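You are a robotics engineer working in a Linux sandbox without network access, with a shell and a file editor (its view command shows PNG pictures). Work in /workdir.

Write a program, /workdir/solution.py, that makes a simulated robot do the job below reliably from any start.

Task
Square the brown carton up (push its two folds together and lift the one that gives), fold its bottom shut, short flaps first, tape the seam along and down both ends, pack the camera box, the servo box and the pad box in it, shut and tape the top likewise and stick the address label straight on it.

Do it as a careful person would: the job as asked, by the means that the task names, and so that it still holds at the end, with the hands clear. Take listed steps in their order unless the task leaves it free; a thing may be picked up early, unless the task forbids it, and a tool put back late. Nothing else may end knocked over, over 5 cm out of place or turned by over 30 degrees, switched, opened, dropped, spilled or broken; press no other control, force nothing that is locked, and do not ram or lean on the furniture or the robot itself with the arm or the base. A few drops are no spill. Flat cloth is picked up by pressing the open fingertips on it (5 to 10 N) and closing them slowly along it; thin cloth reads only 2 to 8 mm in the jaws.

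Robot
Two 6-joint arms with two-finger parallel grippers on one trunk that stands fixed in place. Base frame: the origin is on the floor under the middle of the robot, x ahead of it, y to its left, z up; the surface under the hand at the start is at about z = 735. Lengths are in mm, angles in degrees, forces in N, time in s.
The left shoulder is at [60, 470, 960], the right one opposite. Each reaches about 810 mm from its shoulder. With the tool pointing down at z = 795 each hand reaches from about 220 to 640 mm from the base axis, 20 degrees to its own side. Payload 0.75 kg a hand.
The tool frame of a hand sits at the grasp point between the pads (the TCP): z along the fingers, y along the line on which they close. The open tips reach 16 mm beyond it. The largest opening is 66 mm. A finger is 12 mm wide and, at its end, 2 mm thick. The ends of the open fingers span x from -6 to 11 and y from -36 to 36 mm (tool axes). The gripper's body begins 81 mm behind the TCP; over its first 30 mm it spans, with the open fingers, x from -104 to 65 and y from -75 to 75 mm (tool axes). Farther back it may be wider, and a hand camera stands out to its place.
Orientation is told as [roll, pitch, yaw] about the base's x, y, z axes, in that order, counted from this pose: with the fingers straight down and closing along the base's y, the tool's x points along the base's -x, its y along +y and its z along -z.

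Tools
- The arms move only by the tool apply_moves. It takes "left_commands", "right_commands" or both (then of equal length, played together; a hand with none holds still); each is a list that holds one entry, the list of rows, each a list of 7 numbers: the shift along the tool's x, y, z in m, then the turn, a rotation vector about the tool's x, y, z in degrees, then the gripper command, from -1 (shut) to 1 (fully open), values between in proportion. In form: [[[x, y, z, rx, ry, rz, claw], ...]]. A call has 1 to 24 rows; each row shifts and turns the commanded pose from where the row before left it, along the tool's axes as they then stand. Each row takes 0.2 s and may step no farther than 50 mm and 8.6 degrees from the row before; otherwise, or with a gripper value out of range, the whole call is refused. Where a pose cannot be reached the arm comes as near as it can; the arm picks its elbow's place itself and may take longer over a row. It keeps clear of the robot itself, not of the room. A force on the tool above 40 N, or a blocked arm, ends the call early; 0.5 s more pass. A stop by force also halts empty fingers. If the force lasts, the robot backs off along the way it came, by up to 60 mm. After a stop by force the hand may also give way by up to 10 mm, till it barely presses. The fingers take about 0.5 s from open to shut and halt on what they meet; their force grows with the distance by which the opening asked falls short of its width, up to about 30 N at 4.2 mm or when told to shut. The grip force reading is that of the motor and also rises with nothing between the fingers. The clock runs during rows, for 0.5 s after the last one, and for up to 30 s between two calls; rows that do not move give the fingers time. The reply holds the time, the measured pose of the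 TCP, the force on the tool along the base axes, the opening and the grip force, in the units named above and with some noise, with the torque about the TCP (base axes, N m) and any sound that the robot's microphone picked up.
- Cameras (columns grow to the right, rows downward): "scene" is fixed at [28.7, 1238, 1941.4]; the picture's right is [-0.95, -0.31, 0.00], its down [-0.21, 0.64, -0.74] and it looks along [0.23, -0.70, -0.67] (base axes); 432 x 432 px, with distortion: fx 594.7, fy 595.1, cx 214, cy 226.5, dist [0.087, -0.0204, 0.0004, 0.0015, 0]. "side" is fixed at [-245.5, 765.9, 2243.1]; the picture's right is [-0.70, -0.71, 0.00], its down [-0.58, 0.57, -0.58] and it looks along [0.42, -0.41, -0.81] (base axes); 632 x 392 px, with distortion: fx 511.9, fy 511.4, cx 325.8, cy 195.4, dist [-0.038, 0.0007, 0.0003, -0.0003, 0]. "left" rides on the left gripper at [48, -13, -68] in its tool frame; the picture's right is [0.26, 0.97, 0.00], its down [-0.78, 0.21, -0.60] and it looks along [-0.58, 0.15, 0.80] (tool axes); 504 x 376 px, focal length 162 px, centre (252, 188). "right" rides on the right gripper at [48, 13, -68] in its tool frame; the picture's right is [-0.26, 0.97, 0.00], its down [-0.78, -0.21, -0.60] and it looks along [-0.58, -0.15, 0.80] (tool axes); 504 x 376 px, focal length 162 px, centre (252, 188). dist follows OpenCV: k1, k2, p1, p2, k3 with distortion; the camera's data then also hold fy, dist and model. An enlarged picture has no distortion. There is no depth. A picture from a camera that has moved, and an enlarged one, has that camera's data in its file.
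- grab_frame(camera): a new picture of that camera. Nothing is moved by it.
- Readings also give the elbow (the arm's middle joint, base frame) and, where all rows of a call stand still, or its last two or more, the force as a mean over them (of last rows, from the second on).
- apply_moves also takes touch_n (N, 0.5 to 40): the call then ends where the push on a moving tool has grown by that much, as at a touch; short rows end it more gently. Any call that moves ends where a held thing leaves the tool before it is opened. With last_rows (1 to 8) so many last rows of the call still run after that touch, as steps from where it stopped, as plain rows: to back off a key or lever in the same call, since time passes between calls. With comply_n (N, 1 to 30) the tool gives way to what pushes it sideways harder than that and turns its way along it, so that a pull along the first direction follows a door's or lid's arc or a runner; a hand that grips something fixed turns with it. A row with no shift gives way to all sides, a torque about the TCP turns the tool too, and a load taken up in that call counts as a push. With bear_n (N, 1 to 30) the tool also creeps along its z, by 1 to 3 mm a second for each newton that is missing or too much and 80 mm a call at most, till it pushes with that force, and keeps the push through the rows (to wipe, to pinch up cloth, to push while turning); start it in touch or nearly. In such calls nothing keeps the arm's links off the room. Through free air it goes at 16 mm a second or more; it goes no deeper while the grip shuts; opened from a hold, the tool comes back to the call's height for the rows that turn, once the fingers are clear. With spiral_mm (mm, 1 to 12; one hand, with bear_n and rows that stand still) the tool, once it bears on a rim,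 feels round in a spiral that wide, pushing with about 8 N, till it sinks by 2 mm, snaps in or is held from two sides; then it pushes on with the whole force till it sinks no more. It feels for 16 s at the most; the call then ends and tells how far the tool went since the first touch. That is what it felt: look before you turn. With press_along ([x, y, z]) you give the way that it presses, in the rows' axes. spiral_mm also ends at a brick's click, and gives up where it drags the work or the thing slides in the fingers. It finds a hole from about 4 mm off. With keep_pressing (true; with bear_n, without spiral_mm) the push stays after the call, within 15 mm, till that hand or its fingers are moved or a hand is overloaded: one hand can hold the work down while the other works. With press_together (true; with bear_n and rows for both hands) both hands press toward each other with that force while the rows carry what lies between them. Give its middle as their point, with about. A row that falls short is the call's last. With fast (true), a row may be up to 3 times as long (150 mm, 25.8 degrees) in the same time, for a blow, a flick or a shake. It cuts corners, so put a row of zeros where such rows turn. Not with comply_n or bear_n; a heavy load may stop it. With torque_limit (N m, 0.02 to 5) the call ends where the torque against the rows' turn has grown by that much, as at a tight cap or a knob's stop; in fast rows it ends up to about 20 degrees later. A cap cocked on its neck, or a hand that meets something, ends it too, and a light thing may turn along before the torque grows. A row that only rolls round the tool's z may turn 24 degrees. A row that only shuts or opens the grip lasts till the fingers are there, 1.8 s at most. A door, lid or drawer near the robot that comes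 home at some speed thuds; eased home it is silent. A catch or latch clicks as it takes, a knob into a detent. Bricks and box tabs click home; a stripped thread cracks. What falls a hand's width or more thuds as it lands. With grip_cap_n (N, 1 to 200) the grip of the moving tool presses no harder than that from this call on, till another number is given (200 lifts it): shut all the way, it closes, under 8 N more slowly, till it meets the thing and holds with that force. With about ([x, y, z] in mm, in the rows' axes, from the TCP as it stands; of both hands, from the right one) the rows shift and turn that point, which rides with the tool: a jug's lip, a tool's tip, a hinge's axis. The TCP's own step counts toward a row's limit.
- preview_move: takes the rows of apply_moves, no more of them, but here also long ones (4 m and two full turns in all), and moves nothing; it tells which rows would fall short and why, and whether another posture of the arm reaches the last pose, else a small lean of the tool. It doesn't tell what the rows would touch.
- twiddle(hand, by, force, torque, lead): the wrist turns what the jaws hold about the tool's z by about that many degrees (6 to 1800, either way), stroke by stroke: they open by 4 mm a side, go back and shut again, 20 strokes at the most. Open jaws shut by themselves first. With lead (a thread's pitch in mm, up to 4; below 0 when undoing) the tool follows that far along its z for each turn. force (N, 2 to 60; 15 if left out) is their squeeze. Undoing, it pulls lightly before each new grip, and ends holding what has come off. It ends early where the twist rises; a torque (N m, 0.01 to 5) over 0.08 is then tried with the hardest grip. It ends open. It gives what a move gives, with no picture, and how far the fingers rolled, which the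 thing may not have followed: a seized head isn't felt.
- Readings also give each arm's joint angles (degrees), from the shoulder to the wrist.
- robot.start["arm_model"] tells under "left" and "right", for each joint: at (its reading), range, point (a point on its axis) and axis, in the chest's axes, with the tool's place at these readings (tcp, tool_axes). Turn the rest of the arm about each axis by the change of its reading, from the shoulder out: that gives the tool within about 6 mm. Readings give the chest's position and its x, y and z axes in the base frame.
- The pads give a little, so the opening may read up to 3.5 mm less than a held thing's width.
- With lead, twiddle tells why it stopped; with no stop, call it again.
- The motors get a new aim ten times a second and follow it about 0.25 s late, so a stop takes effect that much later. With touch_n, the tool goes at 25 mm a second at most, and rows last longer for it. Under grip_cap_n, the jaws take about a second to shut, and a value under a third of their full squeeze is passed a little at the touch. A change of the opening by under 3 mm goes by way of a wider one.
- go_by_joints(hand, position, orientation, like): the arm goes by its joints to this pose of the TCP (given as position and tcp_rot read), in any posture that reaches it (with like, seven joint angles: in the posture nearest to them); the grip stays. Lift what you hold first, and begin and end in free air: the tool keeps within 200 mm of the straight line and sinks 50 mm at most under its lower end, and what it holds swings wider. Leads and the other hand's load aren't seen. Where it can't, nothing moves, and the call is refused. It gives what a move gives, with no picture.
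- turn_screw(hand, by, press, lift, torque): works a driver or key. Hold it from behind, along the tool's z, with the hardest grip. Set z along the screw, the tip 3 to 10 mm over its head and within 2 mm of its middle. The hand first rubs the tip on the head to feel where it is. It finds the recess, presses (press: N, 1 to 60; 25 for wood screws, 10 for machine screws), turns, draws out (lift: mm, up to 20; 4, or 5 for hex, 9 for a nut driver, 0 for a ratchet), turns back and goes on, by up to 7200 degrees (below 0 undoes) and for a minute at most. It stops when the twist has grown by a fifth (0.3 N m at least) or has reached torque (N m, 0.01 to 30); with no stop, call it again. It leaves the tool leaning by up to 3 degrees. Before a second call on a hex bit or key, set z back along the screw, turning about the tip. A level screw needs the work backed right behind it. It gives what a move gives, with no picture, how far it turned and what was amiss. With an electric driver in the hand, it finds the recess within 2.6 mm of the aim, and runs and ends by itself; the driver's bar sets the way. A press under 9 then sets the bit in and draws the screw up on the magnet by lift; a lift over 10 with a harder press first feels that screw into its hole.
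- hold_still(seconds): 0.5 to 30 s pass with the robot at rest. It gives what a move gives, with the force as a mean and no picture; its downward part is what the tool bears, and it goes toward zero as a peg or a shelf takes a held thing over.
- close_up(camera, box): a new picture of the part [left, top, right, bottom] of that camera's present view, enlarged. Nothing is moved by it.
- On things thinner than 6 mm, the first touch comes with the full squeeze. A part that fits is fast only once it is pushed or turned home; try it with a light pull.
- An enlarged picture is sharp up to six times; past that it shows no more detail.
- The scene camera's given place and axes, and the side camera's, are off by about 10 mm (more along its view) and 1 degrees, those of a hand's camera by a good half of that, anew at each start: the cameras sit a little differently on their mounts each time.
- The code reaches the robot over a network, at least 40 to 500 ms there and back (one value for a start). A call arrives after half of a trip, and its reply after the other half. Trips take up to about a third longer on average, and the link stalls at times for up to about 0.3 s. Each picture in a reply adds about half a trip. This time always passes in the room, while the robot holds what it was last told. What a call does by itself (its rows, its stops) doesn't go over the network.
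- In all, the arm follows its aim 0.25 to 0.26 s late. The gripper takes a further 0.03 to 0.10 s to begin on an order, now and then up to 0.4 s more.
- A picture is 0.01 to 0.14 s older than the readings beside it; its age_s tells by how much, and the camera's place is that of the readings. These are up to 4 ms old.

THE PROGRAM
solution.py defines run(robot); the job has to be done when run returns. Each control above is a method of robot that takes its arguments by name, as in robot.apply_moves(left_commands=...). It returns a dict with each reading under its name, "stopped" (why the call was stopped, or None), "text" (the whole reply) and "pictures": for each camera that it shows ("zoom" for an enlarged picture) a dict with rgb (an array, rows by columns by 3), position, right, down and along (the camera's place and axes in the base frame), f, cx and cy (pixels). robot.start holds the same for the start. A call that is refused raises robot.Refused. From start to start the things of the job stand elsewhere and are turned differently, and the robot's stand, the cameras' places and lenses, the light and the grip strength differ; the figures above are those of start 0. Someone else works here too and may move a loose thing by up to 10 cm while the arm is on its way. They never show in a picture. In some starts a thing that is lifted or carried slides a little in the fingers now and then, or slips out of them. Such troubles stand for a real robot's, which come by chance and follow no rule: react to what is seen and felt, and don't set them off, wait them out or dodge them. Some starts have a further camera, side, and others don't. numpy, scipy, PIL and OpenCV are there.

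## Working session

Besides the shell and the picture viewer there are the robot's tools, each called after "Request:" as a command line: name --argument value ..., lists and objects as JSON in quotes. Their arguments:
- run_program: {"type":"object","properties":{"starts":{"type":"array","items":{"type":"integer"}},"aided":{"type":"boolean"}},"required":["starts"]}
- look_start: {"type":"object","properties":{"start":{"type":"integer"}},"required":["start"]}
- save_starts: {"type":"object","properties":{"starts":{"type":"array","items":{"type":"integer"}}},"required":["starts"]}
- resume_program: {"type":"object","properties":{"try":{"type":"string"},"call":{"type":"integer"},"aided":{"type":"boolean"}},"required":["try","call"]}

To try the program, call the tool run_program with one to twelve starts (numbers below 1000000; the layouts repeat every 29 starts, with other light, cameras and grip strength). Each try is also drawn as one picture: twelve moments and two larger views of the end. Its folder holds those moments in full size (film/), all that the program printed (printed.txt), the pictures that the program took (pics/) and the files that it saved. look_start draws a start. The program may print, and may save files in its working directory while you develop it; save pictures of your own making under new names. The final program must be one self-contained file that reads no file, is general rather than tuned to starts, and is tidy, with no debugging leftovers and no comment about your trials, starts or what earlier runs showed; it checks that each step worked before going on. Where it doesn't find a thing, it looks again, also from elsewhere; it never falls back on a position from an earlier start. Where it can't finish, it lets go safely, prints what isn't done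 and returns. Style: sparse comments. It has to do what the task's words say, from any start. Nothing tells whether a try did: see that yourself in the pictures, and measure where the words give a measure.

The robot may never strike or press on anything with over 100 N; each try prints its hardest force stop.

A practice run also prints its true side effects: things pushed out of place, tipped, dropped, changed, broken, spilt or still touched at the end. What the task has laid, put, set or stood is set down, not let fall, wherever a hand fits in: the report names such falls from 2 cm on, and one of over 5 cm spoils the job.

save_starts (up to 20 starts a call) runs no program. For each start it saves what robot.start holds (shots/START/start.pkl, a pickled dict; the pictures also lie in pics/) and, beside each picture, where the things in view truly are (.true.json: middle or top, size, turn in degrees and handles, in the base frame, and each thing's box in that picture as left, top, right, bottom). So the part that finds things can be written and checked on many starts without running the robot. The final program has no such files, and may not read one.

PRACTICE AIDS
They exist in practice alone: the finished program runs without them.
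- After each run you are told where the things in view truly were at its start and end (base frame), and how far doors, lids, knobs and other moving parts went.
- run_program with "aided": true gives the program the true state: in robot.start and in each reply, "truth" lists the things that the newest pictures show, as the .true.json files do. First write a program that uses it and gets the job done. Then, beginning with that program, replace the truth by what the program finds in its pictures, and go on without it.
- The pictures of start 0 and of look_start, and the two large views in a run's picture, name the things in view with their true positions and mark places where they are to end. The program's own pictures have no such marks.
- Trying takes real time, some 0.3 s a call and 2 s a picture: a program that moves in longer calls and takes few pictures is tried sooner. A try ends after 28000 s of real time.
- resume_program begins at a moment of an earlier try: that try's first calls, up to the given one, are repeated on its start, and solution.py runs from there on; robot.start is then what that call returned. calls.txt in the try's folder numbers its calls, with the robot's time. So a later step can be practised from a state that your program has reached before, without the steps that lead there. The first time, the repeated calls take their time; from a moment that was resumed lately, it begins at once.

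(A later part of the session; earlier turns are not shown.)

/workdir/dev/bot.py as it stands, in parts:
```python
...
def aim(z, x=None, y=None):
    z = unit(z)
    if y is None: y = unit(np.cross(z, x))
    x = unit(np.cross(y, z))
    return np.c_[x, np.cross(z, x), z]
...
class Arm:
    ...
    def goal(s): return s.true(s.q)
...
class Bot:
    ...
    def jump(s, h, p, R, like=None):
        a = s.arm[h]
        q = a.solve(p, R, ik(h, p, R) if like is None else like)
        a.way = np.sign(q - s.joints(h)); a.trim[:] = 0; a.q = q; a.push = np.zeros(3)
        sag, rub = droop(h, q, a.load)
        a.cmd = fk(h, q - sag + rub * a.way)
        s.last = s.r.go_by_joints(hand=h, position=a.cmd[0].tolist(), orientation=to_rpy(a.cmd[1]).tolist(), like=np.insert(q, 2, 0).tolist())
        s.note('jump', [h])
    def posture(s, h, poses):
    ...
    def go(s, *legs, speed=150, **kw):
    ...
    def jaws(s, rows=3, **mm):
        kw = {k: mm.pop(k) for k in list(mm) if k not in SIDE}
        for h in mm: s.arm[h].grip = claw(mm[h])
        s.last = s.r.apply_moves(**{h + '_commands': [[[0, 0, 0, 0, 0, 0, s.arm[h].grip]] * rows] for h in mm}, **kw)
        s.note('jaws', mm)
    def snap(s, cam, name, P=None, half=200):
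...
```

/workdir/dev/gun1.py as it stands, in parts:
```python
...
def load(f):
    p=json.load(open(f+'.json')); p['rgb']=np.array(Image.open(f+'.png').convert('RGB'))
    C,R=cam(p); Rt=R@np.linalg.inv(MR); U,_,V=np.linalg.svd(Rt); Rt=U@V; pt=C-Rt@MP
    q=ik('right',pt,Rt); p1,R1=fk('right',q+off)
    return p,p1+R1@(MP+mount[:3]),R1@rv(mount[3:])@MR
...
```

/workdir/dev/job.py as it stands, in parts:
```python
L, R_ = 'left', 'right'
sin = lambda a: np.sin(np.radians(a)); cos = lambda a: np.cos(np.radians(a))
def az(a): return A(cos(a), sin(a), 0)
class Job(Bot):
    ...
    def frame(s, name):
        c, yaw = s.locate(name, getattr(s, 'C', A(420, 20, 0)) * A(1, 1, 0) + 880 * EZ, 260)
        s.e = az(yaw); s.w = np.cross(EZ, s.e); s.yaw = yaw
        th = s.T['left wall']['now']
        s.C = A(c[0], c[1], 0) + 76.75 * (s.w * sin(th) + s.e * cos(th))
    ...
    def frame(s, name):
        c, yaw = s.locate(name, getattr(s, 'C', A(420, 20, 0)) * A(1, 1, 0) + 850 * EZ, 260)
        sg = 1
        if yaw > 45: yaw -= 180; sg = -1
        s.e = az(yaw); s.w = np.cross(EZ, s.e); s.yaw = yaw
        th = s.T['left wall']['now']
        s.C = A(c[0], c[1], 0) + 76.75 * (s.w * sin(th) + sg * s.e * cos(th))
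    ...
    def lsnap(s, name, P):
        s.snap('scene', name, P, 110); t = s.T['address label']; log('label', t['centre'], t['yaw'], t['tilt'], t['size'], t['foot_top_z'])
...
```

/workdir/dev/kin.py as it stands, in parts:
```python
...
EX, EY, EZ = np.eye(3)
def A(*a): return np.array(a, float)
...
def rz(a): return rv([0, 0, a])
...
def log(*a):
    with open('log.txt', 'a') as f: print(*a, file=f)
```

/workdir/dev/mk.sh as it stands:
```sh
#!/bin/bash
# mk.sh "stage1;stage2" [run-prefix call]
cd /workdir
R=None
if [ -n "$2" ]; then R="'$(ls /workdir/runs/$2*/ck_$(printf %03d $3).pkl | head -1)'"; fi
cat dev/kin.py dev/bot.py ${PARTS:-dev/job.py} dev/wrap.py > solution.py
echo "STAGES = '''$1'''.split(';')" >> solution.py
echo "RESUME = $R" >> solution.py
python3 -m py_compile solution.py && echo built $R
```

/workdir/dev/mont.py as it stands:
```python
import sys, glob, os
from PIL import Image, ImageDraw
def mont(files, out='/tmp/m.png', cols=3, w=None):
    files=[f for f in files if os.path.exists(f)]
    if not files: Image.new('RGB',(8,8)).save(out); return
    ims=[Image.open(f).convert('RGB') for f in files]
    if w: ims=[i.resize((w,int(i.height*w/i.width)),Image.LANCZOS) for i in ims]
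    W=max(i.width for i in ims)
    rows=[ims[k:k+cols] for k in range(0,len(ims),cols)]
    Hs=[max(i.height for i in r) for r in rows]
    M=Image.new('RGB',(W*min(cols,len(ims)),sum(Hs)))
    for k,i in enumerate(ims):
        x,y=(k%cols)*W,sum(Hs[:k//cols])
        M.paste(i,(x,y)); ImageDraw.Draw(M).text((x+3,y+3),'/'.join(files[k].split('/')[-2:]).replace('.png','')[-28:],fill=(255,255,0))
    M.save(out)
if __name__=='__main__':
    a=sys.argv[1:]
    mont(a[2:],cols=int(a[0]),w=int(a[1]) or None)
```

```bash
cd /workdir; python3 dev/mont.py 2 800 start0/pics/000_scene.png start0/pics/000_side.png start0/pics/000_left.png start0/pics/000_right.png; cat dev/vis0.py; cat dev/an5.py; cat dev/lay.py; python3 dev/lay.py
```

```text
import itertools
from scipy.optimize import least_squares
from scipy import ndimage
CORN = np.array(list(itertools.product([-.5, .5], repeat=3)))
EDGES = [(i, j) for i in range(8) for j in range(i) if bin(i ^ j).count('1') == 1]
def slab(o, u, v, w): return o + (CORN + .5) @ np.array([u, v, w])
def carton_panels(shear=2.0, flaps=None):
    # frame: x along the long wall (left to right), y from the front wall to the back wall, z from bottom to top; origin = middle of the front wall
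    t = 3.5
    d = A(np.cos(np.radians(shear)), np.sin(np.radians(shear)), 0)
    fl = A(-110, 0, 0); fr = A(110, 0, 0)
    gap = A(0, 3.5 * abs(d[0]), 0)
    bl = fl + 150 * d + gap; br = fr + 150 * d + gap
    walls = dict(front=(fl, fr), right=(fr, fr + 150 * d), back=(br, bl), left=(bl, fl + gap))
    out = {}
    for n, (a, b) in walls.items():
        u = b - a; L = np.linalg.norm(u); e = u / L; inw = np.cross(EZ, e)
        H = 50.5 if L > 200 else 46.7
        out[n] = slab(a - H * EZ - inw * t / 2, u, inw * t, 2 * H * EZ)
        for end, s in (('bottom', -1), ('top', 1)):
            ang = np.radians((flaps or {}).get((n, end), 0))
            f = s * EZ * np.cos(ang) + inw * np.sin(ang); nn = np.cross(e, f)
            m = 1.5 if L > 200 else 4
            out[n, end] = slab(a + m * e + s * H * EZ - nn * t / 2, u - 2 * m * e, nn * t, f * 76)
    return out
def cam(p): return np.array(p['position']), np.c_[p['right'], p['down'], p['along']]
def project(p, C, R, P):
    d = (P - C) @ R
    z = np.maximum(d[..., 2:], 1.0)
    return d[..., :2] / z * p['f'] + [p['cx'], p['cy']], d[..., 2]
def brown(rgb):
    f = rgb.astype('f4') + 4
    s = f.sum(2)
    return (f[..., 0] - f[..., 2]) / s, s / 3
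def silhouette(p, C, R, solids, step=6):
    H, W = p['rgb'].shape[:2]
    m = np.zeros((H * 2, W * 2), np.uint8)
    P, T = [], []
    for S in solids:
        uv, z = project(p, C, R, S)
        if z.min() < 10: continue
        cv2.fillConvexPoly(m, cv2.convexHull(np.clip((uv + .25) * 32, -1e6, 1e6).astype('i4')), 1, shift=4)
        for i, j in EDGES:
            L = np.linalg.norm(S[j] - S[i])
            if L > 20:
                t = (np.arange(int(L / step)) + .5) / int(L / step)
                P.append(S[i] + t[:, None] * (S[j] - S[i])); T.append(np.tile((S[j] - S[i]) / L, (len(t), 1)))
    if not P: return np.zeros((0, 3)), np.zeros((0, 2)), np.zeros((0, 2))
    P, T = np.vstack(P), np.vstack(T)
    uv, _ = project(p, C, R, P); t = project(p, C, R, P + T)[0] - uv
    n = np.c_[t[:, 1], -t[:, 0]] / np.maximum(np.linalg.norm(t, axis=1), 1e-9)[:, None]
    def at(q): return ndimage.map_coordinates(m, (q[:, ::-1].T + .25) * 2, order=0, cval=1) > 0
    a, b = at(uv + .8 * n) | at(uv + 3 * n), at(uv - .8 * n) | at(uv - 3 * n)
    n[a] *= -1
    k = a != b
    return P[k], uv[k], n[k]
def find_edges(p, uv, n, reach):
    if 'b' not in p: p['b'], p['v'] = brown(p['rgb']); p['rb'] = p['rgb'][..., 0].astype('f4') - p['rgb'][..., 2]
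    s = np.arange(-reach - 3, reach + 3.01, .5)
    q = uv[:, None] + s[None, :, None] * n[:, None]
    get = lambda im: ndimage.map_coordinates(im, [q[..., 1], q[..., 0]], order=1, cval=np.nan)
    b, v, rb = get(p['b']), get(p['v']), get(p['rb'])
    inner, outer = b[:, :-12], b[:, 12:]
    g = (rb[:, 4:-8] - rb[:, 8:-4])
    ok = (inner > .1) & (inner < .33) & (outer < -.03) & (v[:, 12:] > 35)
    g = np.where(ok, g, 0)
    k = (g * (1 - .3 * np.abs(s[6:-6]) / reach)).argmax(1); i = np.arange(len(k))
    good = g[i, k] > 15
    mid = (rb[i, k] + rb[i, k + 12]) / 2
    w = np.stack([rb[i, k + j] for j in range(13)], 1)
    frac = np.clip((w - w[:, -1:]) / np.maximum(w[:, :1] - w[:, -1:], 1), 0, 1)
    off = s[k] + (frac.sum(1) - .5) * .5
    return off, good & np.isfinite(off)
exec(open('/workdir/dev/kin.py').read()); exec(open('/workdir/dev/vis0.py').read())
np.set_printoptions(precision=2)
def grav(h,q):
    p,R,ax,pt=chain(h,q)
    F=np.zeros(6)
    for c,n,m in ((pt[2],2,.8),(pt[3],3,.7),(p-100*R[:,2]-20*R[:,0],6,.7)):
        for j in range(n): F[j]+=m*9.81*ax[j]@np.cross(c-pt[j],-EZ)/1000
    return F
def camof(h,d,x,mode):
    q=d['q']; p0,R0_=fk(h,q); C,R=cam(d['p'])
    c=R0_.T@(C-p0); Rm=R0_.T@R
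    dq=x[:6]+x[12:18]*d['g']*('g' in mode)+x[18:24]*np.tanh(d['g']/.05)*('b' in mode)+x[24:30]*d['s']*('s' in mode)
    p1,R1=fk(h,q+dq)
    return p1+R1@(c+x[6:9]), R1@rv(x[9:12])@Rm
for st in (0,4,5):
    rec=pickle.load(open(f'../runs/007_start{st}/rec.pkl','rb'))
    T={}
    for e in rec[::3]:
        for h in SIDE:
            for t in e[h]['truth']: T[t['name']]=t
    c=T['brown carton']; 
    d=np.array(T['brown carton back wall']['pivot'])-T['brown carton left wall']['pivot']; yaw=np.degrees(np.arctan2(d[1],d[0]))
    Rc=rz(yaw)@np.c_[EX,EZ,-EY]
    solids=[A(*c['centre'][:2],736.8)+S@Rc.T for S in carton_panels().values()]
    for h in SIDE:
        D=[]
        for k in range(3,60,3):
            e=rec[k]; q=np.delete(e['r'][h+'_joint angles'],2)
            D.append(dict(q=q,p=e[h]['pictures'][h],g=grav(h,q),s=np.sign(q-np.delete(rec[k-1]['r'][h+'_joint angles'],2))))
        sig=np.r_[[3]*6,[5]*3,[.7]*3,[.5]*6,[1]*12]
        def fit(x,mode,fs):
            def f(x):
                r=[x/sig]
                for d in D:
                    if len(d['P']): r.append(((project(d['p'],*camof(h,d,x,mode),d['P'])[0]-d['tgt'])*d['n']).sum(1))
                return np.concatenate(r)
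            s=least_squares(f,x,loss='cauchy',f_scale=fs,x_scale=sig,max_nfev=12)
            return s.x,np.median(np.abs(s.fun[30:]))*1.48,len(s.fun)
        x=np.zeros(30)
        for reach in (20,12,6,3):
            for d in D:
                P,uv,n=silhouette(d['p'],*camof(h,d,x,'g'),solids,12)
                if len(P): off,ok=find_edges(d['p'],uv,n,reach); d['P'],d['tgt'],d['n']=P[ok],(uv+off[:,None]*n)[ok],n[ok]
                else: d['P']=P
            x,r,N=fit(x,'g',reach/5)
        for mode in ('','g','gb','gbs'):
            y,r,N=fit(x,mode,.6)
            print(st,h,mode,'%.2f'%r,N,'off',y[:6],'mount',y[6:12],'g',y[12:18] if 'g' in mode else '',y[18:24] if 'b' in mode else '',y[24:] if 's' in mode else '')
import json,glob,sys
for n in range(10):
    T={}
    for f in glob.glob(f'/workdir/shots/{n}/pics/*.true.json'):
        for t in json.load(open(f))['things']: T[t['name']]=t
    print(n,'side' if glob.glob(f'/workdir/shots/{n}/pics/*side.png') else '    ',' '.join(f"{k.split()[-2 if 'box' in k and k!='box file' else -1][:5]}({t['centre'][0]:.0f},{t['centre'][1]:.0f},{t['yaw']:.0f})" for k,t in sorted(T.items()) if 'yaw' in t and 'centre' in t))
0 side label(498,-450,-100) twine(435,520,-90) carto(361,96,-94) camer(613,236,89) pad(439,391,6) gun(433,-275,-5) servo(523,282,-104)
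1 side label(415,-287,-89) carto(412,195,-110) camer(352,493,26) pad(489,375,-33) gun(511,-131,5) servo(380,396,8)
2 side label(504,-429,-64) twine(435,570,-90) carto(371,203,-53) camer(435,428,-157) pad(576,361,-3) gun(476,-205,7) servo(564,275,-160)
3 side label(378,-461,-71) twine(485,520,-90) carto(396,57,-76) camer(627,90,59) pad(458,318,67) gun(482,-271,4) servo(348,297,-35)
4 side label(503,-335,-90) carto(535,175,-90) camer(738,374,-7) pad(556,370,-69) gun(544,-186,2) servo(447,454,118)
5 side label(333,-451,-81) carto(352,107,-62) camer(372,333,22) pad(570,131,144) servo(490,302,-31)
6 side label(503,-335,-90) twine(535,620,-90) carto(535,175,-90) camer(591,466,-102) pad(717,330,27) servo(380,458,71)
7 side label(406,-410,-87) twine(435,570,-90) camer(538,330,-72) pad(445,320,-60) gun(507,-238,8) servo(336,359,40)
8 side label(492,-415,-77) twine(535,570,-90) carto(458,158,-71) camer(631,278,85) pad(737,291,-172) servo(480,388,170)
9 side label(452,-326,-78) twine(535,670,-90) carto(501,212,-89) camer(471,402,-40) pad(687,331,162) gun(523,-133,-10) servo(471,516,-68)
```

View /tmp/m.png

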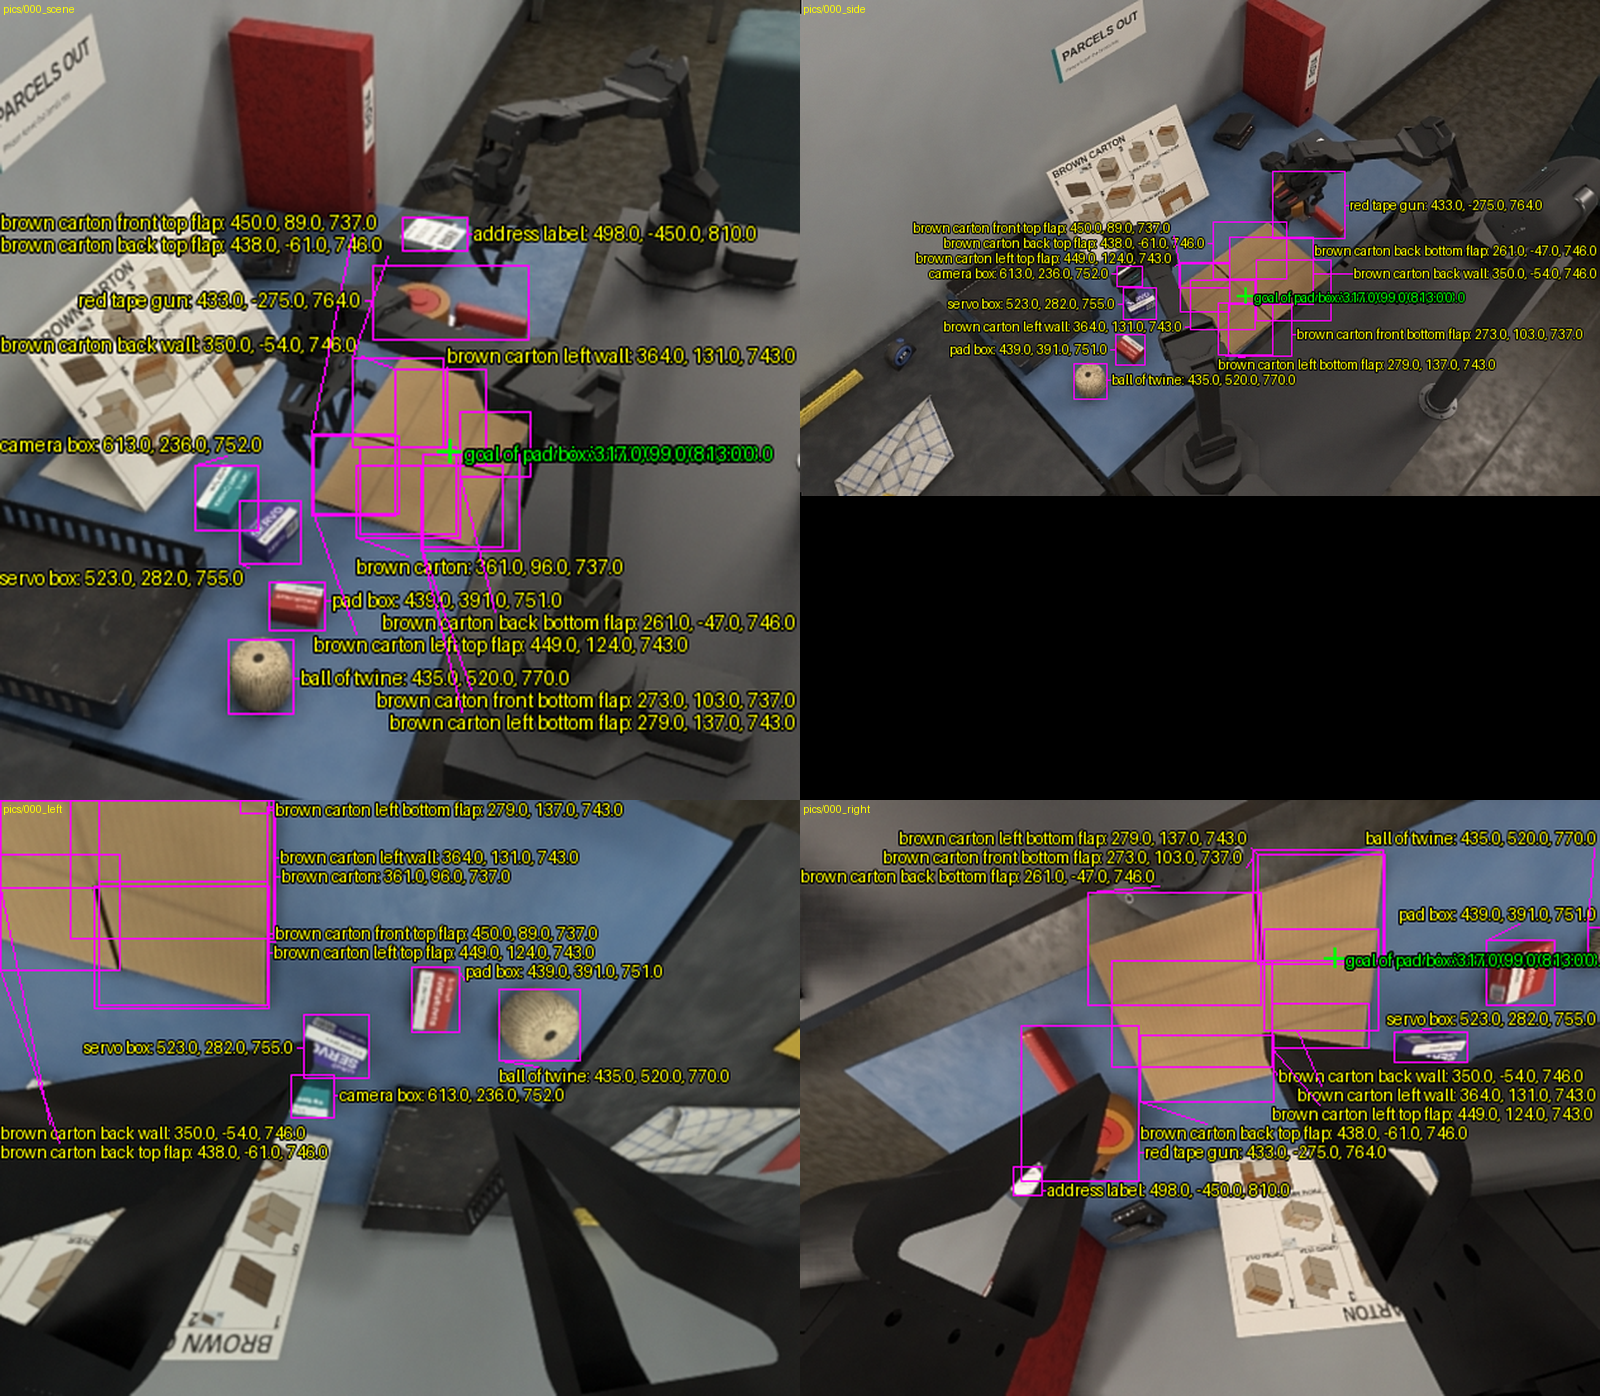

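```bash
cd /workdir; cat >> dev/job.py <<'EOF'
    def pinch(s, E, d, a, z, g=None, pitch=32, skew=40):
        c = np.cross(EZ, d); f = d * cos(pitch) - EZ * sin(pitch)
        R = aim(f * cos(skew) + c * sin(skew), y=np.cross(c, f)) @ rz(s.roll)
        return {R_: (E + a * d + z * EZ - R @ A(0, 0, 16), R, g)}
    def lay(s, a, z, g=None): return s.pinch(s.C + 50 * s.e - 32 * s.w + s.top * EZ, s.e, a, z, g)
    def lab1(s):
        Lc = A(498, -450, 810); d = az(-10); E = Lc - 50 * d
        tip = lambda a, z, g=None: s.pinch(E, d, a, z, g)
        s.go({R_: (s.arm[R_].goal[0] + 60 * EZ, None)})
        best = []
        for s.roll in (0, 180):
            poses = [tip(-20, 100)[R_], tip(12, 0)[R_], tip(-30, 100)[R_], s.lay(-100, 100)[R_], s.lay(-88, 5)[R_], s.lay(-120, 5)[R_]]
            best.append((*s.posture(R_, poses), s.roll)); log(best[-1])
        ease, q, s.roll = max(best, key=lambda b: b[0])
        s.jump(R_, *tip(-20, 100)[R_][:2], like=q); s.go(tip(-15, -2, 24))
        s.go(tip(11, -2), speed=40)
        s.jaws(right=0, rows=4); s.lsnap('a2', Lc)
        s.go(tip(-10, 12), tip(-30, 60), speed=40); s.go(tip(-30, 150)); s.lsnap('a3', Lc + 100 * EZ)
    def rub(s, a, z, f=0, wv=-32):
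        R = aim(rz(-70) @ s.e * sin(30) - EZ * cos(30), x=-EZ)
        return {L: (s.C + a * s.e + wv * s.w + (s.top + z) * EZ - R @ A(5, 0, 16), R, 0, -f * EZ)}
    def lab2(s):
        s.frame('c0'); P = s.C - 32 * s.w + s.top * EZ
        def see(n):
            s.snap('side', n, P, 120); t = s.T['address label']; d = A(*t['centre']) - s.C
            log('label %.1f %.1f %.1f' % (d @ s.e, d @ s.w, d[2]), t['yaw'] - s.yaw, t['tilt'], t['foot_top_z'], t['size'])
        s.go(s.lay(-62, 130)); s.go(s.lay(-62, 80)); see('c0')
        s.go(s.lay(-66, 55), speed=30); see('c1')
        s.go(s.lay(-77, 37), s.lay(-84, 22), speed=30); see('c2')
        s.go(s.lay(-88, 8), speed=30); see('c3')
        s.go(s.rub(60, 90, wv=60), s.rub(38, 40))
        dab = lambda a, wv=-32: s.go(s.rub(a, 12, 0, wv), s.rub(a, 2, 0, wv), s.rub(a, -1, 8, wv), s.rub(a, -1, 8, wv), speed=40)
        dab(38); see('c4')
        s.go(s.rub(38, 2), s.rub(38, 12)); dab(20); see('c5')
        s.go(s.lay(-88, 11, 10)); s.go(s.lay(-100, 11), s.lay(-125, 15), speed=30); see('c6')
        s.go(s.lay(-150, 80), speed=80); see('c7')
        s.go(s.rub(20, 2), s.rub(20, 12))
        for a in (0, -20, -40): dab(a); s.go(s.rub(a, 2), s.rub(a, 15))
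        s.go(s.rub(-44, 60), s.rub(30, 100, wv=120)); see('c8')
EOF
dev/mk.sh "lab1;lab2" 058 370; cat dev/lg.sh
```

```text
built '/workdir/runs/058_start0/ck_370.pkl'
#!/bin/bash
sed "s/'[lbfr][TB]': -*0.0,* *//g; s/  */ /g; s/\[ /[/g; s/\.0\([],]\)/\1/g; s/'//g; s/ SAID [0-9]* \[heard: \([a-z, ]*\)\]/~\1/" "$@" | sed -e ':a;/^~[a-z, ]*$/{N;s/\n/ /;ba}' | grep -v 'SAID.*stops so far[^s]*\]$' 
```

Request:
resume_program --try "058_start0" --call 370 --aided true

```text
start 0: the program ran to its end; ended at 663 s after 40 calls; force stops 0; side effects: none; picture: runs/059_start0/film.png
truly, at the start (base frame, mm): brown carton middle [361.0, 96.0, 737.0], turned -94.0 degrees; camera box middle [613.0, 236.0, 752.0], turned 89.0 degrees; brown carton inside top [317.0, 99.0, 813.0], turned -94.0 degrees; servo box middle [523.0, 282.0, 755.0], turned -104.0 degrees; pad box middle [439.0, 391.0, 751.0], turned 6.0 degrees; address label middle [498.0, -450.0, 810.0], turned -100.0 degrees; ball of twine middle [435.0, 520.0, 770.0], turned -90.0 degrees; brown carton back bottom flap middle [261.0, -47.0, 746.0], turned to 0.0 degrees (shut 90.0, open 0.0); brown carton back wall middle [350.0, -54.0, 746.0], turned to 178.0 degrees (shut 90.0, open 0.0); brown carton left wall middle [364.0, 131.0, 743.0], turned to 2.0 degrees (shut 90.0, open 0.0); brown carton left top flap middle [449.0, 124.0, 743.0], turned to 0.0 degrees (shut 90.0, open 0.0); brown carton back top flap middle [438.0, -61.0, 746.0], turned to 0.0 degrees (shut 90.0, open 0.0); brown carton front bottom flap middle [273.0, 103.0, 737.0], turned to 0.0 degrees (shut 90.0, open 0.0); brown carton left bottom flap middle [279.0, 137.0, 743.0], turned to 0.0 degrees (shut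 90.0, open 0.0); brown carton front top flap middle [450.0, 89.0, 737.0], turned to 0.0 degrees (shut 90.0, open 0.0); red tape gun middle [433.0, -275.0, 764.0], turned -5.0 degrees
truly, at the end (base frame, mm): brown carton middle [365.0, -59.0, 787.0], turned 146.0 degrees; address label middle [390.0, -25.0, 840.0], turned -126.0 degrees; brown carton right top flap middle [346.0, 46.0, 834.0], turned to 90.0 degrees (shut 90.0, open 0.0); brown carton front top flap middle [386.0, -27.0, 838.0], turned to 90.3 degrees (shut 90.0, open 0.0); brown carton back top flap middle [428.0, 38.0, 838.0], turned to 90.1 degrees (shut 90.0, open 0.0); brown carton right wall middle [314.0, 67.0, 787.0], turned to 89.5 degrees (shut 90.0, open 0.0); brown carton left top flap middle [469.0, -35.0, 834.0], turned to 90.0 degrees (shut 90.0, open 0.0); brown carton back wall middle [449.0, 70.0, 787.0], turned to 90.5 degrees (shut 90.0, open 0.0); brown carton left wall middle [501.0, -56.0, 787.0], turned to 89.5 degrees (shut 90.0, open 0.0); leaflet middle [789.0, 70.0, 868.0], turned -97.0 degrees; red tape gun middle [434.0, -275.0, 764.0], turned -6.0 degrees
truly, parts that move: brown carton back bottom flap turns from 90 (shut) to 0 (open) degrees: 0 at the start, 0 to 0 on the way, 0 at the end; brown carton back wall turns from 90 (shut) to 0 (open) degrees: 178 at the start, 90.4 to 178 on the way, 90.5 at the end; brown carton left wall turns from 90 (shut) to 0 (open) degrees: 2 at the start, 2 to 89.6 on the way, 89.5 at the end; brown carton left top flap turns from 90 (shut) to 0 (open) degrees: 0 at the start, 0 to 90.7 on the way, 90 at the end; brown carton back top flap turns from 90 (shut) to 0 (open) degrees: 0 at the start, 0 to 90.4 on the way,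 90.1 at the end; brown carton front bottom flap turns from 90 (shut) to 0 (open) degrees: 0 at the start, 0 to 0 on the way, 0 at the end; brown carton left bottom flap turns from 90 (shut) to 0 (open) degrees: 0 at the start, 0 to 0 on the way, 0 at the end; brown carton front top flap turns from 90 (shut) to 0 (open) degrees: 0 at the start, 0 to 90.4 on the way, 90.3 at the end
```

```bash
cd /workdir; dev/lg.sh runs/059_start0/log.txt | grep -v truth | cut -c1-170; cd runs/059_start0; python3 ../../dev/mont.py 3 560 a2.png c1.png c3.png c4.png c6.png c7.png c8.png
```

```text
===== lab1 call 370
600 move r [387.1 -286.4 950.5] err [-1.6 0.6 0.2] [0. 0.1 0.7] F [0.4 0.1 -3. ] op 49.8 
(np.float64(21.639884860180274), array([-21.2, 2.3, 147.6, -72.4, -52.6, -36.6]), 0)
(np.float64(21.639884860180246), array([-21.2, 2.3, 147.6, -72.4, -52.6, 143.4]), 180)
603 jump r [417. -446.2 916.5] err [1. -0.8 9.4] [-0.6 -1.6 0.1] F [1.1 0.3 2.1] op 49.8 
604 move r [422. -447. 814.5] err [0. 0.9 -0.7] [-0.3 -0.3 -0.1] F [-3.2 1.3 2.4] op 23.4 
606 move r [447.6 -451.6 814.5] err [0.1 1. 0.5] [0. -0.1 0.3] F [-2.9 0.4 2.8] op 23.4 
608 jaws r [447.6 -451.6 814.5] err [4.1 1.9 9.3] [-0.7 -2.4 1. ] F [-14.4 -2.6 21.8] op 0.8 
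label [500, -451, 817] -101.0 0 [76, 100, 0] [810, 825]
611 move r [407.2 -444.4 876.5] err [-0.5 -0. 0.1] [0.1 -0.2 -0.1] F [2.9 -1.4 -4.3] op 0.4 
613 move r [407.2 -444.4 966.5] err [0.8 -1.9 -1.3] [-0.1 -0. -0.5] F [-0.3 -1. -3.2] op 0.4 
label [448, -447, 935] -102.0 41 [76, 100, 0] [903, 966]
===== done lab1 call 379
===== lab2 call 379
619 move r [368.1 -46.1 975.2] err [-0.9 -1.2 0. ] [-0.3 -0.1 0.1] F [-1.2 -4.7 -0.3] op 0.4 
620 move r [365.3 -17.6 975.8] err [-3.2 -1.6 1.1] [-0.4 -0.2 0.3] F [-1.2 -4.9 0.6] op 0.4 
622 move r [365.3 -17.6 925.8] err [-3.5 0.6 3.1] [0. 0. 0.2] F [0.5 1.5 2.5] op 0.4 
label 17.0 -36.7 897.0 -91.0 41 [866, 929] [76, 100, 0]
624 move r [361.9 -15.4 900.8] err [-0.4 -0.8 -0.9] [-0.1 -0.2 0.1] F [0.1 1.4 1.7] op 0.4 
label 16.4 -35.9 870.0 -92.0 40 [839, 901] [76, 100, 0]
626 move r [347. -5.3 867.8] err [-0.5 0.5 1.2] [-0.3 -0.1 0.1] F [0.6 -4.2 1.8] op 0.4 
label 5.9 -34.6 855.0 -92.0 16 [839, 870] [76, 100, 0]
628 move r [343.7 -3.1 853.8] err [1.1 -1. 2.5] [-0.3 -0.4 0. ] F [-1.5 -5.4 3.6] op 0.4 
label 4.2 -35.7 848.0 -92.0 0 [839, 857] [76, 100, 0]
632 move l [422. -39.3 895.7] err [1.4 -0.7 -1. ] [0.1 0. -0.2] F [1.5 -1. 0.7] op 0.0 
635 move l [422. -39.3 854.7] err [-0.4 -0.2 1.9] [-0.2 0.2 -0.2] F [-5.8 9.4 16.5] op 0.0 
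label 4.5 -34.3 848.0 -92.0 0 [839, 857] [76, 100, 0]
637 move l [422. -39.3 867.7] err [0.8 -0.1 2.1] [-0. 0.1 -0.1] F [-0.1 0.3 -2.6] op 0.0 
640 move l [407. -29.2 854.7] err [0.5 -1.4 2.3] [-0.3 0. -0.1] F [0. 2.4 17.8] op 0.0 
label 4.5 -34.3 848.0 -92.0 0 [839, 857] [76, 100, 0]
642 move r [343.7 -3.1 856.8] err [1.4 1.5 5.1] [-0.2 -0.5 -0. ] F [1. 1.9 -3. ] op 10.2 
644 move r [313. 17.6 860.8] err [0.2 -0.3 0.9] [-0.5 0.2 -0. ] F [-0.4 -6.4 1.4] op 10.2 
label 1.7 -33.8 841.0 -92.0 0 [839, 842] [76, 100, 0]
646 move r [292.3 31.6 925.8] err [-0.7 -1.2 1.5] [-0.1 0.1 0.3] F [0.2 -1.3 -2.1] op 10.2 
label 2.2 -34.6 841.0 -92.0 0 [839, 842] [76, 100, 0]
648 move l [407. -29.2 867.7] err [0.3 -0.2 1.2] [-0. 0.1 0.1] F [0.6 0. -1.9] op 0.0 
651 move l [390.5 -18. 854.7] err [0.6 0.2 2.5] [-0.2 0.2 -0.1] F [-4.6 7.5 14.8] op 0.0 
652 move l [390.5 -18. 870.7] err [1. -1.5 0.6] [0.1 0. -0.3] F [0.4 0.3 -2.2] op 0.0 
655 move l [373.9 -6.9 854.7] err [0.5 0. 2.8] [-0.5 0.1 0. ] F [-1.8 3.5 19.7] op 0.0 
656 move l [373.9 -6.9 870.7] err [0.5 0.5 2.2] [0.2 -0.1 -0.1] F [0.2 0.2 -3.1] op 0.0 
659 move l [357.3 4.3 854.7] err [-0.1 -0.5 3. ] [-0.5 -0. -0.1] F [-1.1 5.1 19.6] op 0.0 
660 move l [357.3 4.3 870.7] err [0.8 -0.3 0.3] [-0.1 -0. -0.2] F [-0.1 -0.4 -3.3] op 0.0 
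663 move l [500.3 91.2 955.7] err [1.9 1. -0.5] [0.3 0.2 -0.1] F [-6.4 3.6 -0.5] op 0.0 
label 2.2 -34.6 840.0 -92.0 0 [839, 840] [76, 100, 0]
===== done lab2 call 410
```

View /tmp/m.png

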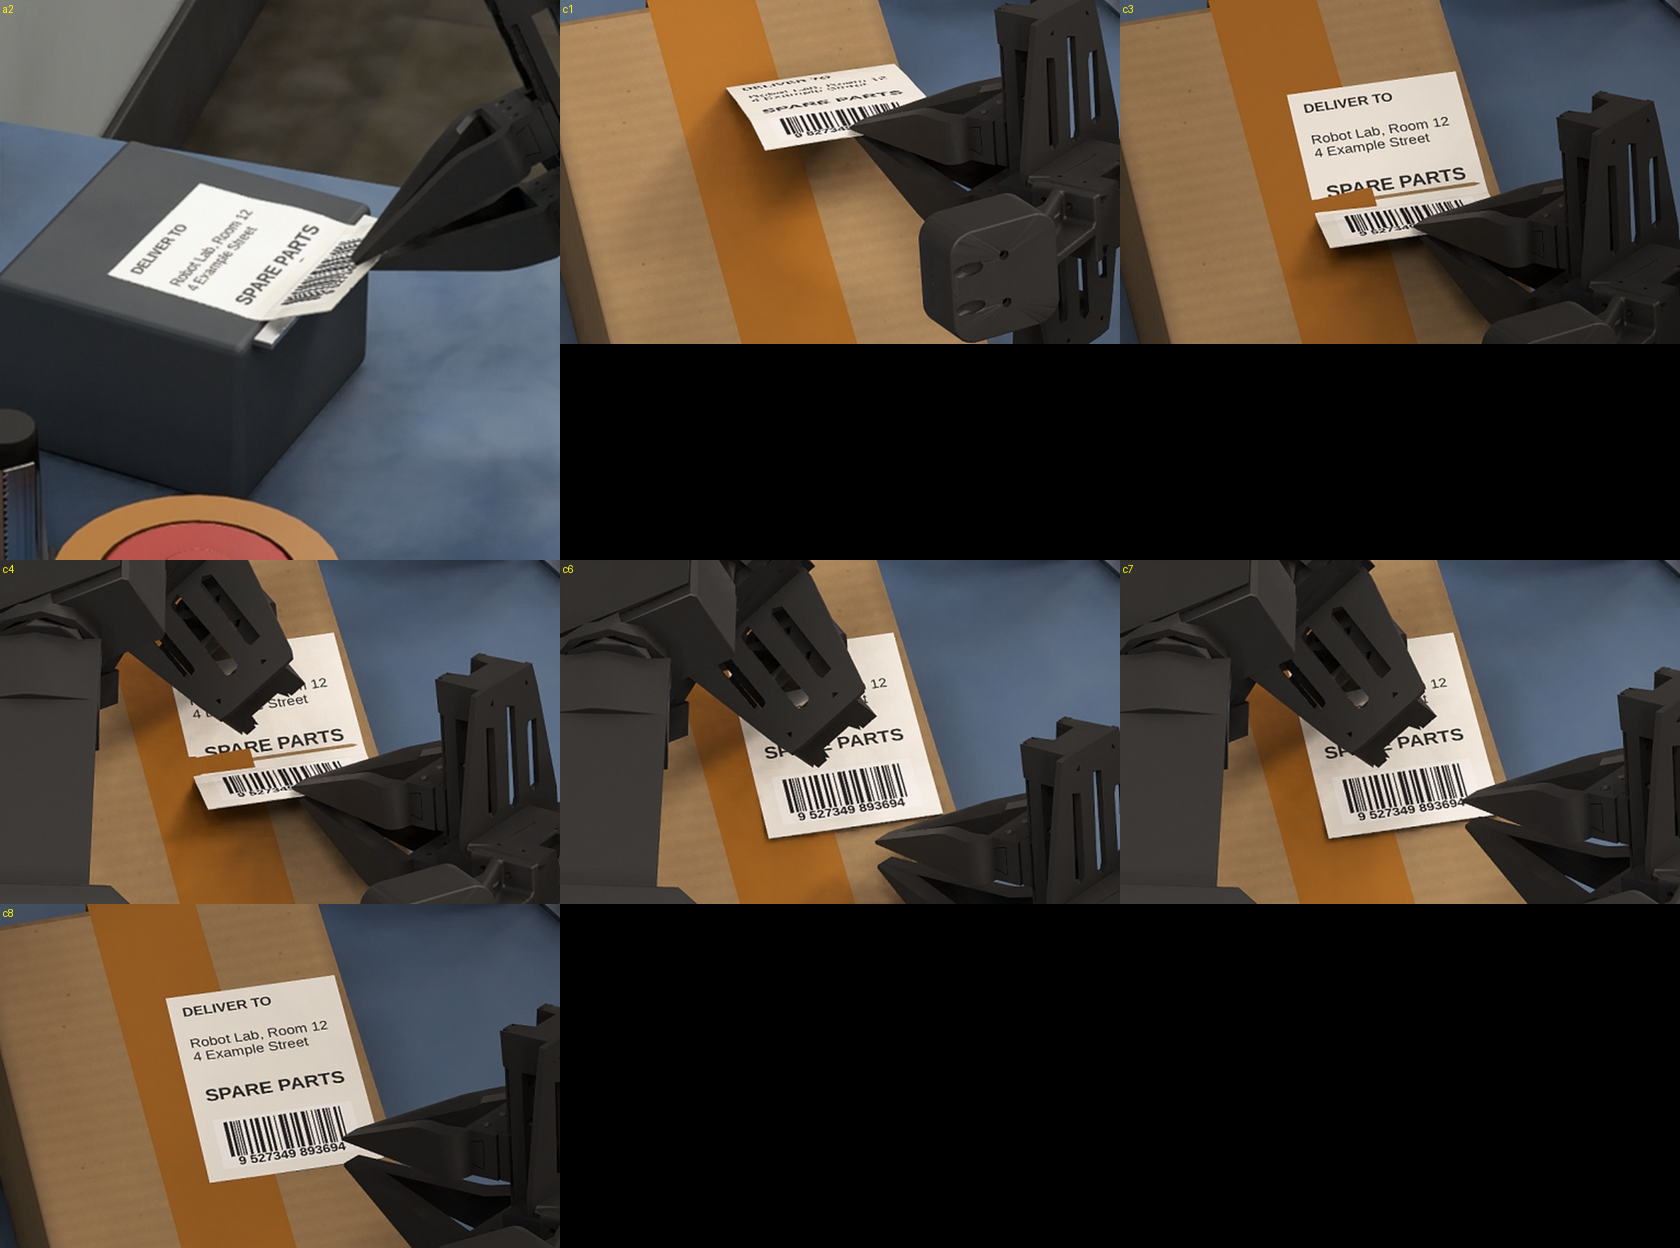

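```bash
cd /workdir; python3 dev/mont.py 5 380 shots/{0,1,2,3,4,5,6,7,8,9}/pics/000_scene.png; cp /tmp/m.png /tmp/m1.png; python3 dev/mont.py 4 480 shots/{0,1,2,3,4,5,6,7}/pics/000_left.png; python3 - <<'EOF'
import pickle,numpy as np
np.set_printoptions(precision=2,suppress=True)
for n in range(10):
    s=pickle.load(open(f'/workdir/shots/{n}/start.pkl','rb'))
    for k,p in s['pictures'].items():
        print(n,k,p['rgb'].shape,np.array(p['position']).round(),{a:(round(b,1) if isinstance(b,float) else b) for a,b in p.items() if a in('f','fy','cx','cy','dist','model')}) if k!='right' and (k!='left' or n<10) else 0
EOF
```

```text
0 scene (432, 432, 3) [  29. 1238. 1941.] {'f': 594.7, 'cx': 214.0, 'cy': 226.5, 'fy': 595.1, 'dist': array([ 0.09, -0.02,  0.  ,  0.  ,  0.  ]), 'model': 'radial'}
0 left (376, 504, 3) [ 362.  318. 1077.] {'f': 161.6, 'cx': 252.0, 'cy': 188.0}
0 side (392, 632, 3) [-246.  766. 2243.] {'f': 511.9, 'cx': 325.8, 'cy': 195.4, 'fy': 511.4, 'dist': array([-0.04,  0.  ,  0.  , -0.  ,  0.  ]), 'model': 'radial'}
1 scene (432, 432, 3) [-392. -414. 1719.] {'f': 558.4, 'cx': 214.0, 'cy': 226.5, 'fy': 558.7, 'dist': array([ 0.09, -0.02,  0.  ,  0.  ,  0.  ]), 'model': 'radial'}
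1 left (376, 504, 3) [ 243.  389. 1116.] {'f': 161.6, 'cx': 252.0, 'cy': 188.0}
1 side (392, 632, 3) [ 290.  786. 1492.] {'f': 423.9, 'cx': 325.8, 'cy': 195.4, 'fy': 423.5, 'dist': array([-0.04,  0.  ,  0.  , -0.  ,  0.  ]), 'model': 'radial'}
2 scene (432, 432, 3) [-103.  390. 1619.] {'f': 470.6, 'cx': 214.0, 'cy': 226.5, 'fy': 470.9, 'dist': array([ 0.09, -0.02,  0.  ,  0.  ,  0.  ]), 'model': 'radial'}
2 left (376, 504, 3) [ 336.  424. 1064.] {'f': 161.6, 'cx': 252.0, 'cy': 188.0}
2 side (392, 632, 3) [ 154. -844. 1880.] {'f': 511.9, 'cx': 325.8, 'cy': 195.4, 'fy': 511.4, 'dist': array([-0.04,  0.  ,  0.  , -0.  ,  0.  ]), 'model': 'radial'}
3 scene (432, 432, 3) [  82.  856. 1651.] {'f': 594.7, 'cx': 214.0, 'cy': 226.5, 'fy': 595.1, 'dist': array([ 0.09, -0.02,  0.  ,  0.  ,  0.  ]), 'model': 'radial'}
3 left (376, 504, 3) [ 323.  183. 1094.] {'f': 161.6, 'cx': 252.0, 'cy': 188.0}
3 side (392, 632, 3) [-331.  737. 2114.] {'f': 511.9, 'cx': 325.8, 'cy': 195.4, 'fy': 511.4, 'dist': array([-0.04,  0.  ,  0.  , -0.  ,  0.  ]), 'model': 'radial'}
4 scene (432, 432, 3) [ 300.  691. 1524.] {'f': 475.4, 'cx': 214.0, 'cy': 226.5, 'fy': 475.6, 'dist': array([ 0.09, -0.02,  0.  ,  0.  ,  0.  ]), 'model': 'radial'}
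4 left (376, 504, 3) [ 262.  307. 1089.] {'f': 161.6, 'cx': 252.0, 'cy': 188.0}
4 side (392, 632, 3) [ 108. -763. 1763.] {'f': 511.9, 'cx': 325.8, 'cy': 195.4, 'fy': 511.4, 'dist': array([-0.04,  0.  ,  0.  , -0.  ,  0.  ]), 'model': 'radial'}
5 scene (432, 432, 3) [-191.  458. 1364.] {'f': 451.9, 'cx': 214.0, 'cy': 226.5, 'fy': 452.2, 'dist': array([ 0.09, -0.02,  0.  ,  0.  ,  0.  ]), 'model': 'radial'}
5 left (376, 504, 3) [ 323.  276. 1058.] {'f': 161.6, 'cx': 252.0, 'cy': 188.0}
5 side (392, 632, 3) [ 127. -792. 1364.] {'f': 458.6, 'cx': 325.8, 'cy': 195.4, 'fy': 458.2, 'dist': array([-0.04,  0.  ,  0.  , -0.  ,  0.  ]), 'model': 'radial'}
6 scene (432, 432, 3) [ 343. -601. 1509.] {'f': 473.9, 'cx': 214.0, 'cy': 226.5, 'fy': 474.2, 'dist': array([ 0.09, -0.02,  0.  ,  0.  ,  0.  ]), 'model': 'radial'}
6 left (376, 504, 3) [ 351.  396. 1046.] {'f': 161.6, 'cx': 252.0, 'cy': 188.0}
6 side (392, 632, 3) [ 662.  669. 1588.] {'f': 402.5, 'cx': 325.8, 'cy': 195.4, 'fy': 402.1, 'dist': array([-0.04,  0.  ,  0.  , -0.  ,  0.  ]), 'model': 'radial'}
7 scene (432, 432, 3) [-192.  756. 2236.] {'f': 594.7, 'cx': 214.0, 'cy': 226.5, 'fy': 595.1, 'dist': array([ 0.09, -0.02,  0.  ,  0.  ,  0.  ]), 'model': 'radial'}
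7 left (376, 504, 3) [ 284.  244. 1127.] {'f': 161.6, 'cx': 252.0, 'cy': 188.0}
7 side (392, 632, 3) [ 298. -544. 1630.] {'f': 363.5, 'cx': 325.8, 'cy': 195.4, 'fy': 363.1, 'dist': array([-0.04,  0.  ,  0.  , -0.  ,  0.  ]), 'model': 'radial'}
8 scene (432, 432, 3) [ 184. -907. 1741.] {'f': 594.7, 'cx': 214.0, 'cy': 226.5, 'fy': 595.1, 'dist': array([ 0.09, -0.02,  0.  ,  0.  ,  0.  ]), 'model': 'radial'}
8 left (376, 504, 3) [ 386.  325. 1114.] {'f': 161.6, 'cx': 252.0, 'cy': 188.0}
8 side (392, 632, 3) [  56.  832. 1716.] {'f': 511.9, 'cx': 325.8, 'cy': 195.4, 'fy': 511.4, 'dist': array([-0.04,  0.  ,  0.  , -0.  ,  0.  ]), 'model': 'radial'}
9 scene (432, 432, 3) [-148.  911. 1649.] {'f': 594.7, 'cx': 214.0, 'cy': 226.5, 'fy': 595.1, 'dist': array([ 0.09, -0.02,  0.  ,  0.  ,  0.  ]), 'model': 'radial'}
9 left (376, 504, 3) [ 388.  385. 1046.] {'f': 161.6, 'cx': 252.0, 'cy': 188.0}
9 side (392, 632, 3) [-465. -660. 2060.] {'f': 511.9, 'cx': 325.8, 'cy': 195.4, 'fy': 511.4, 'dist': array([-0.04,  0.  ,  0.  , -0.  ,  0.  ]), 'model': 'radial'}
```

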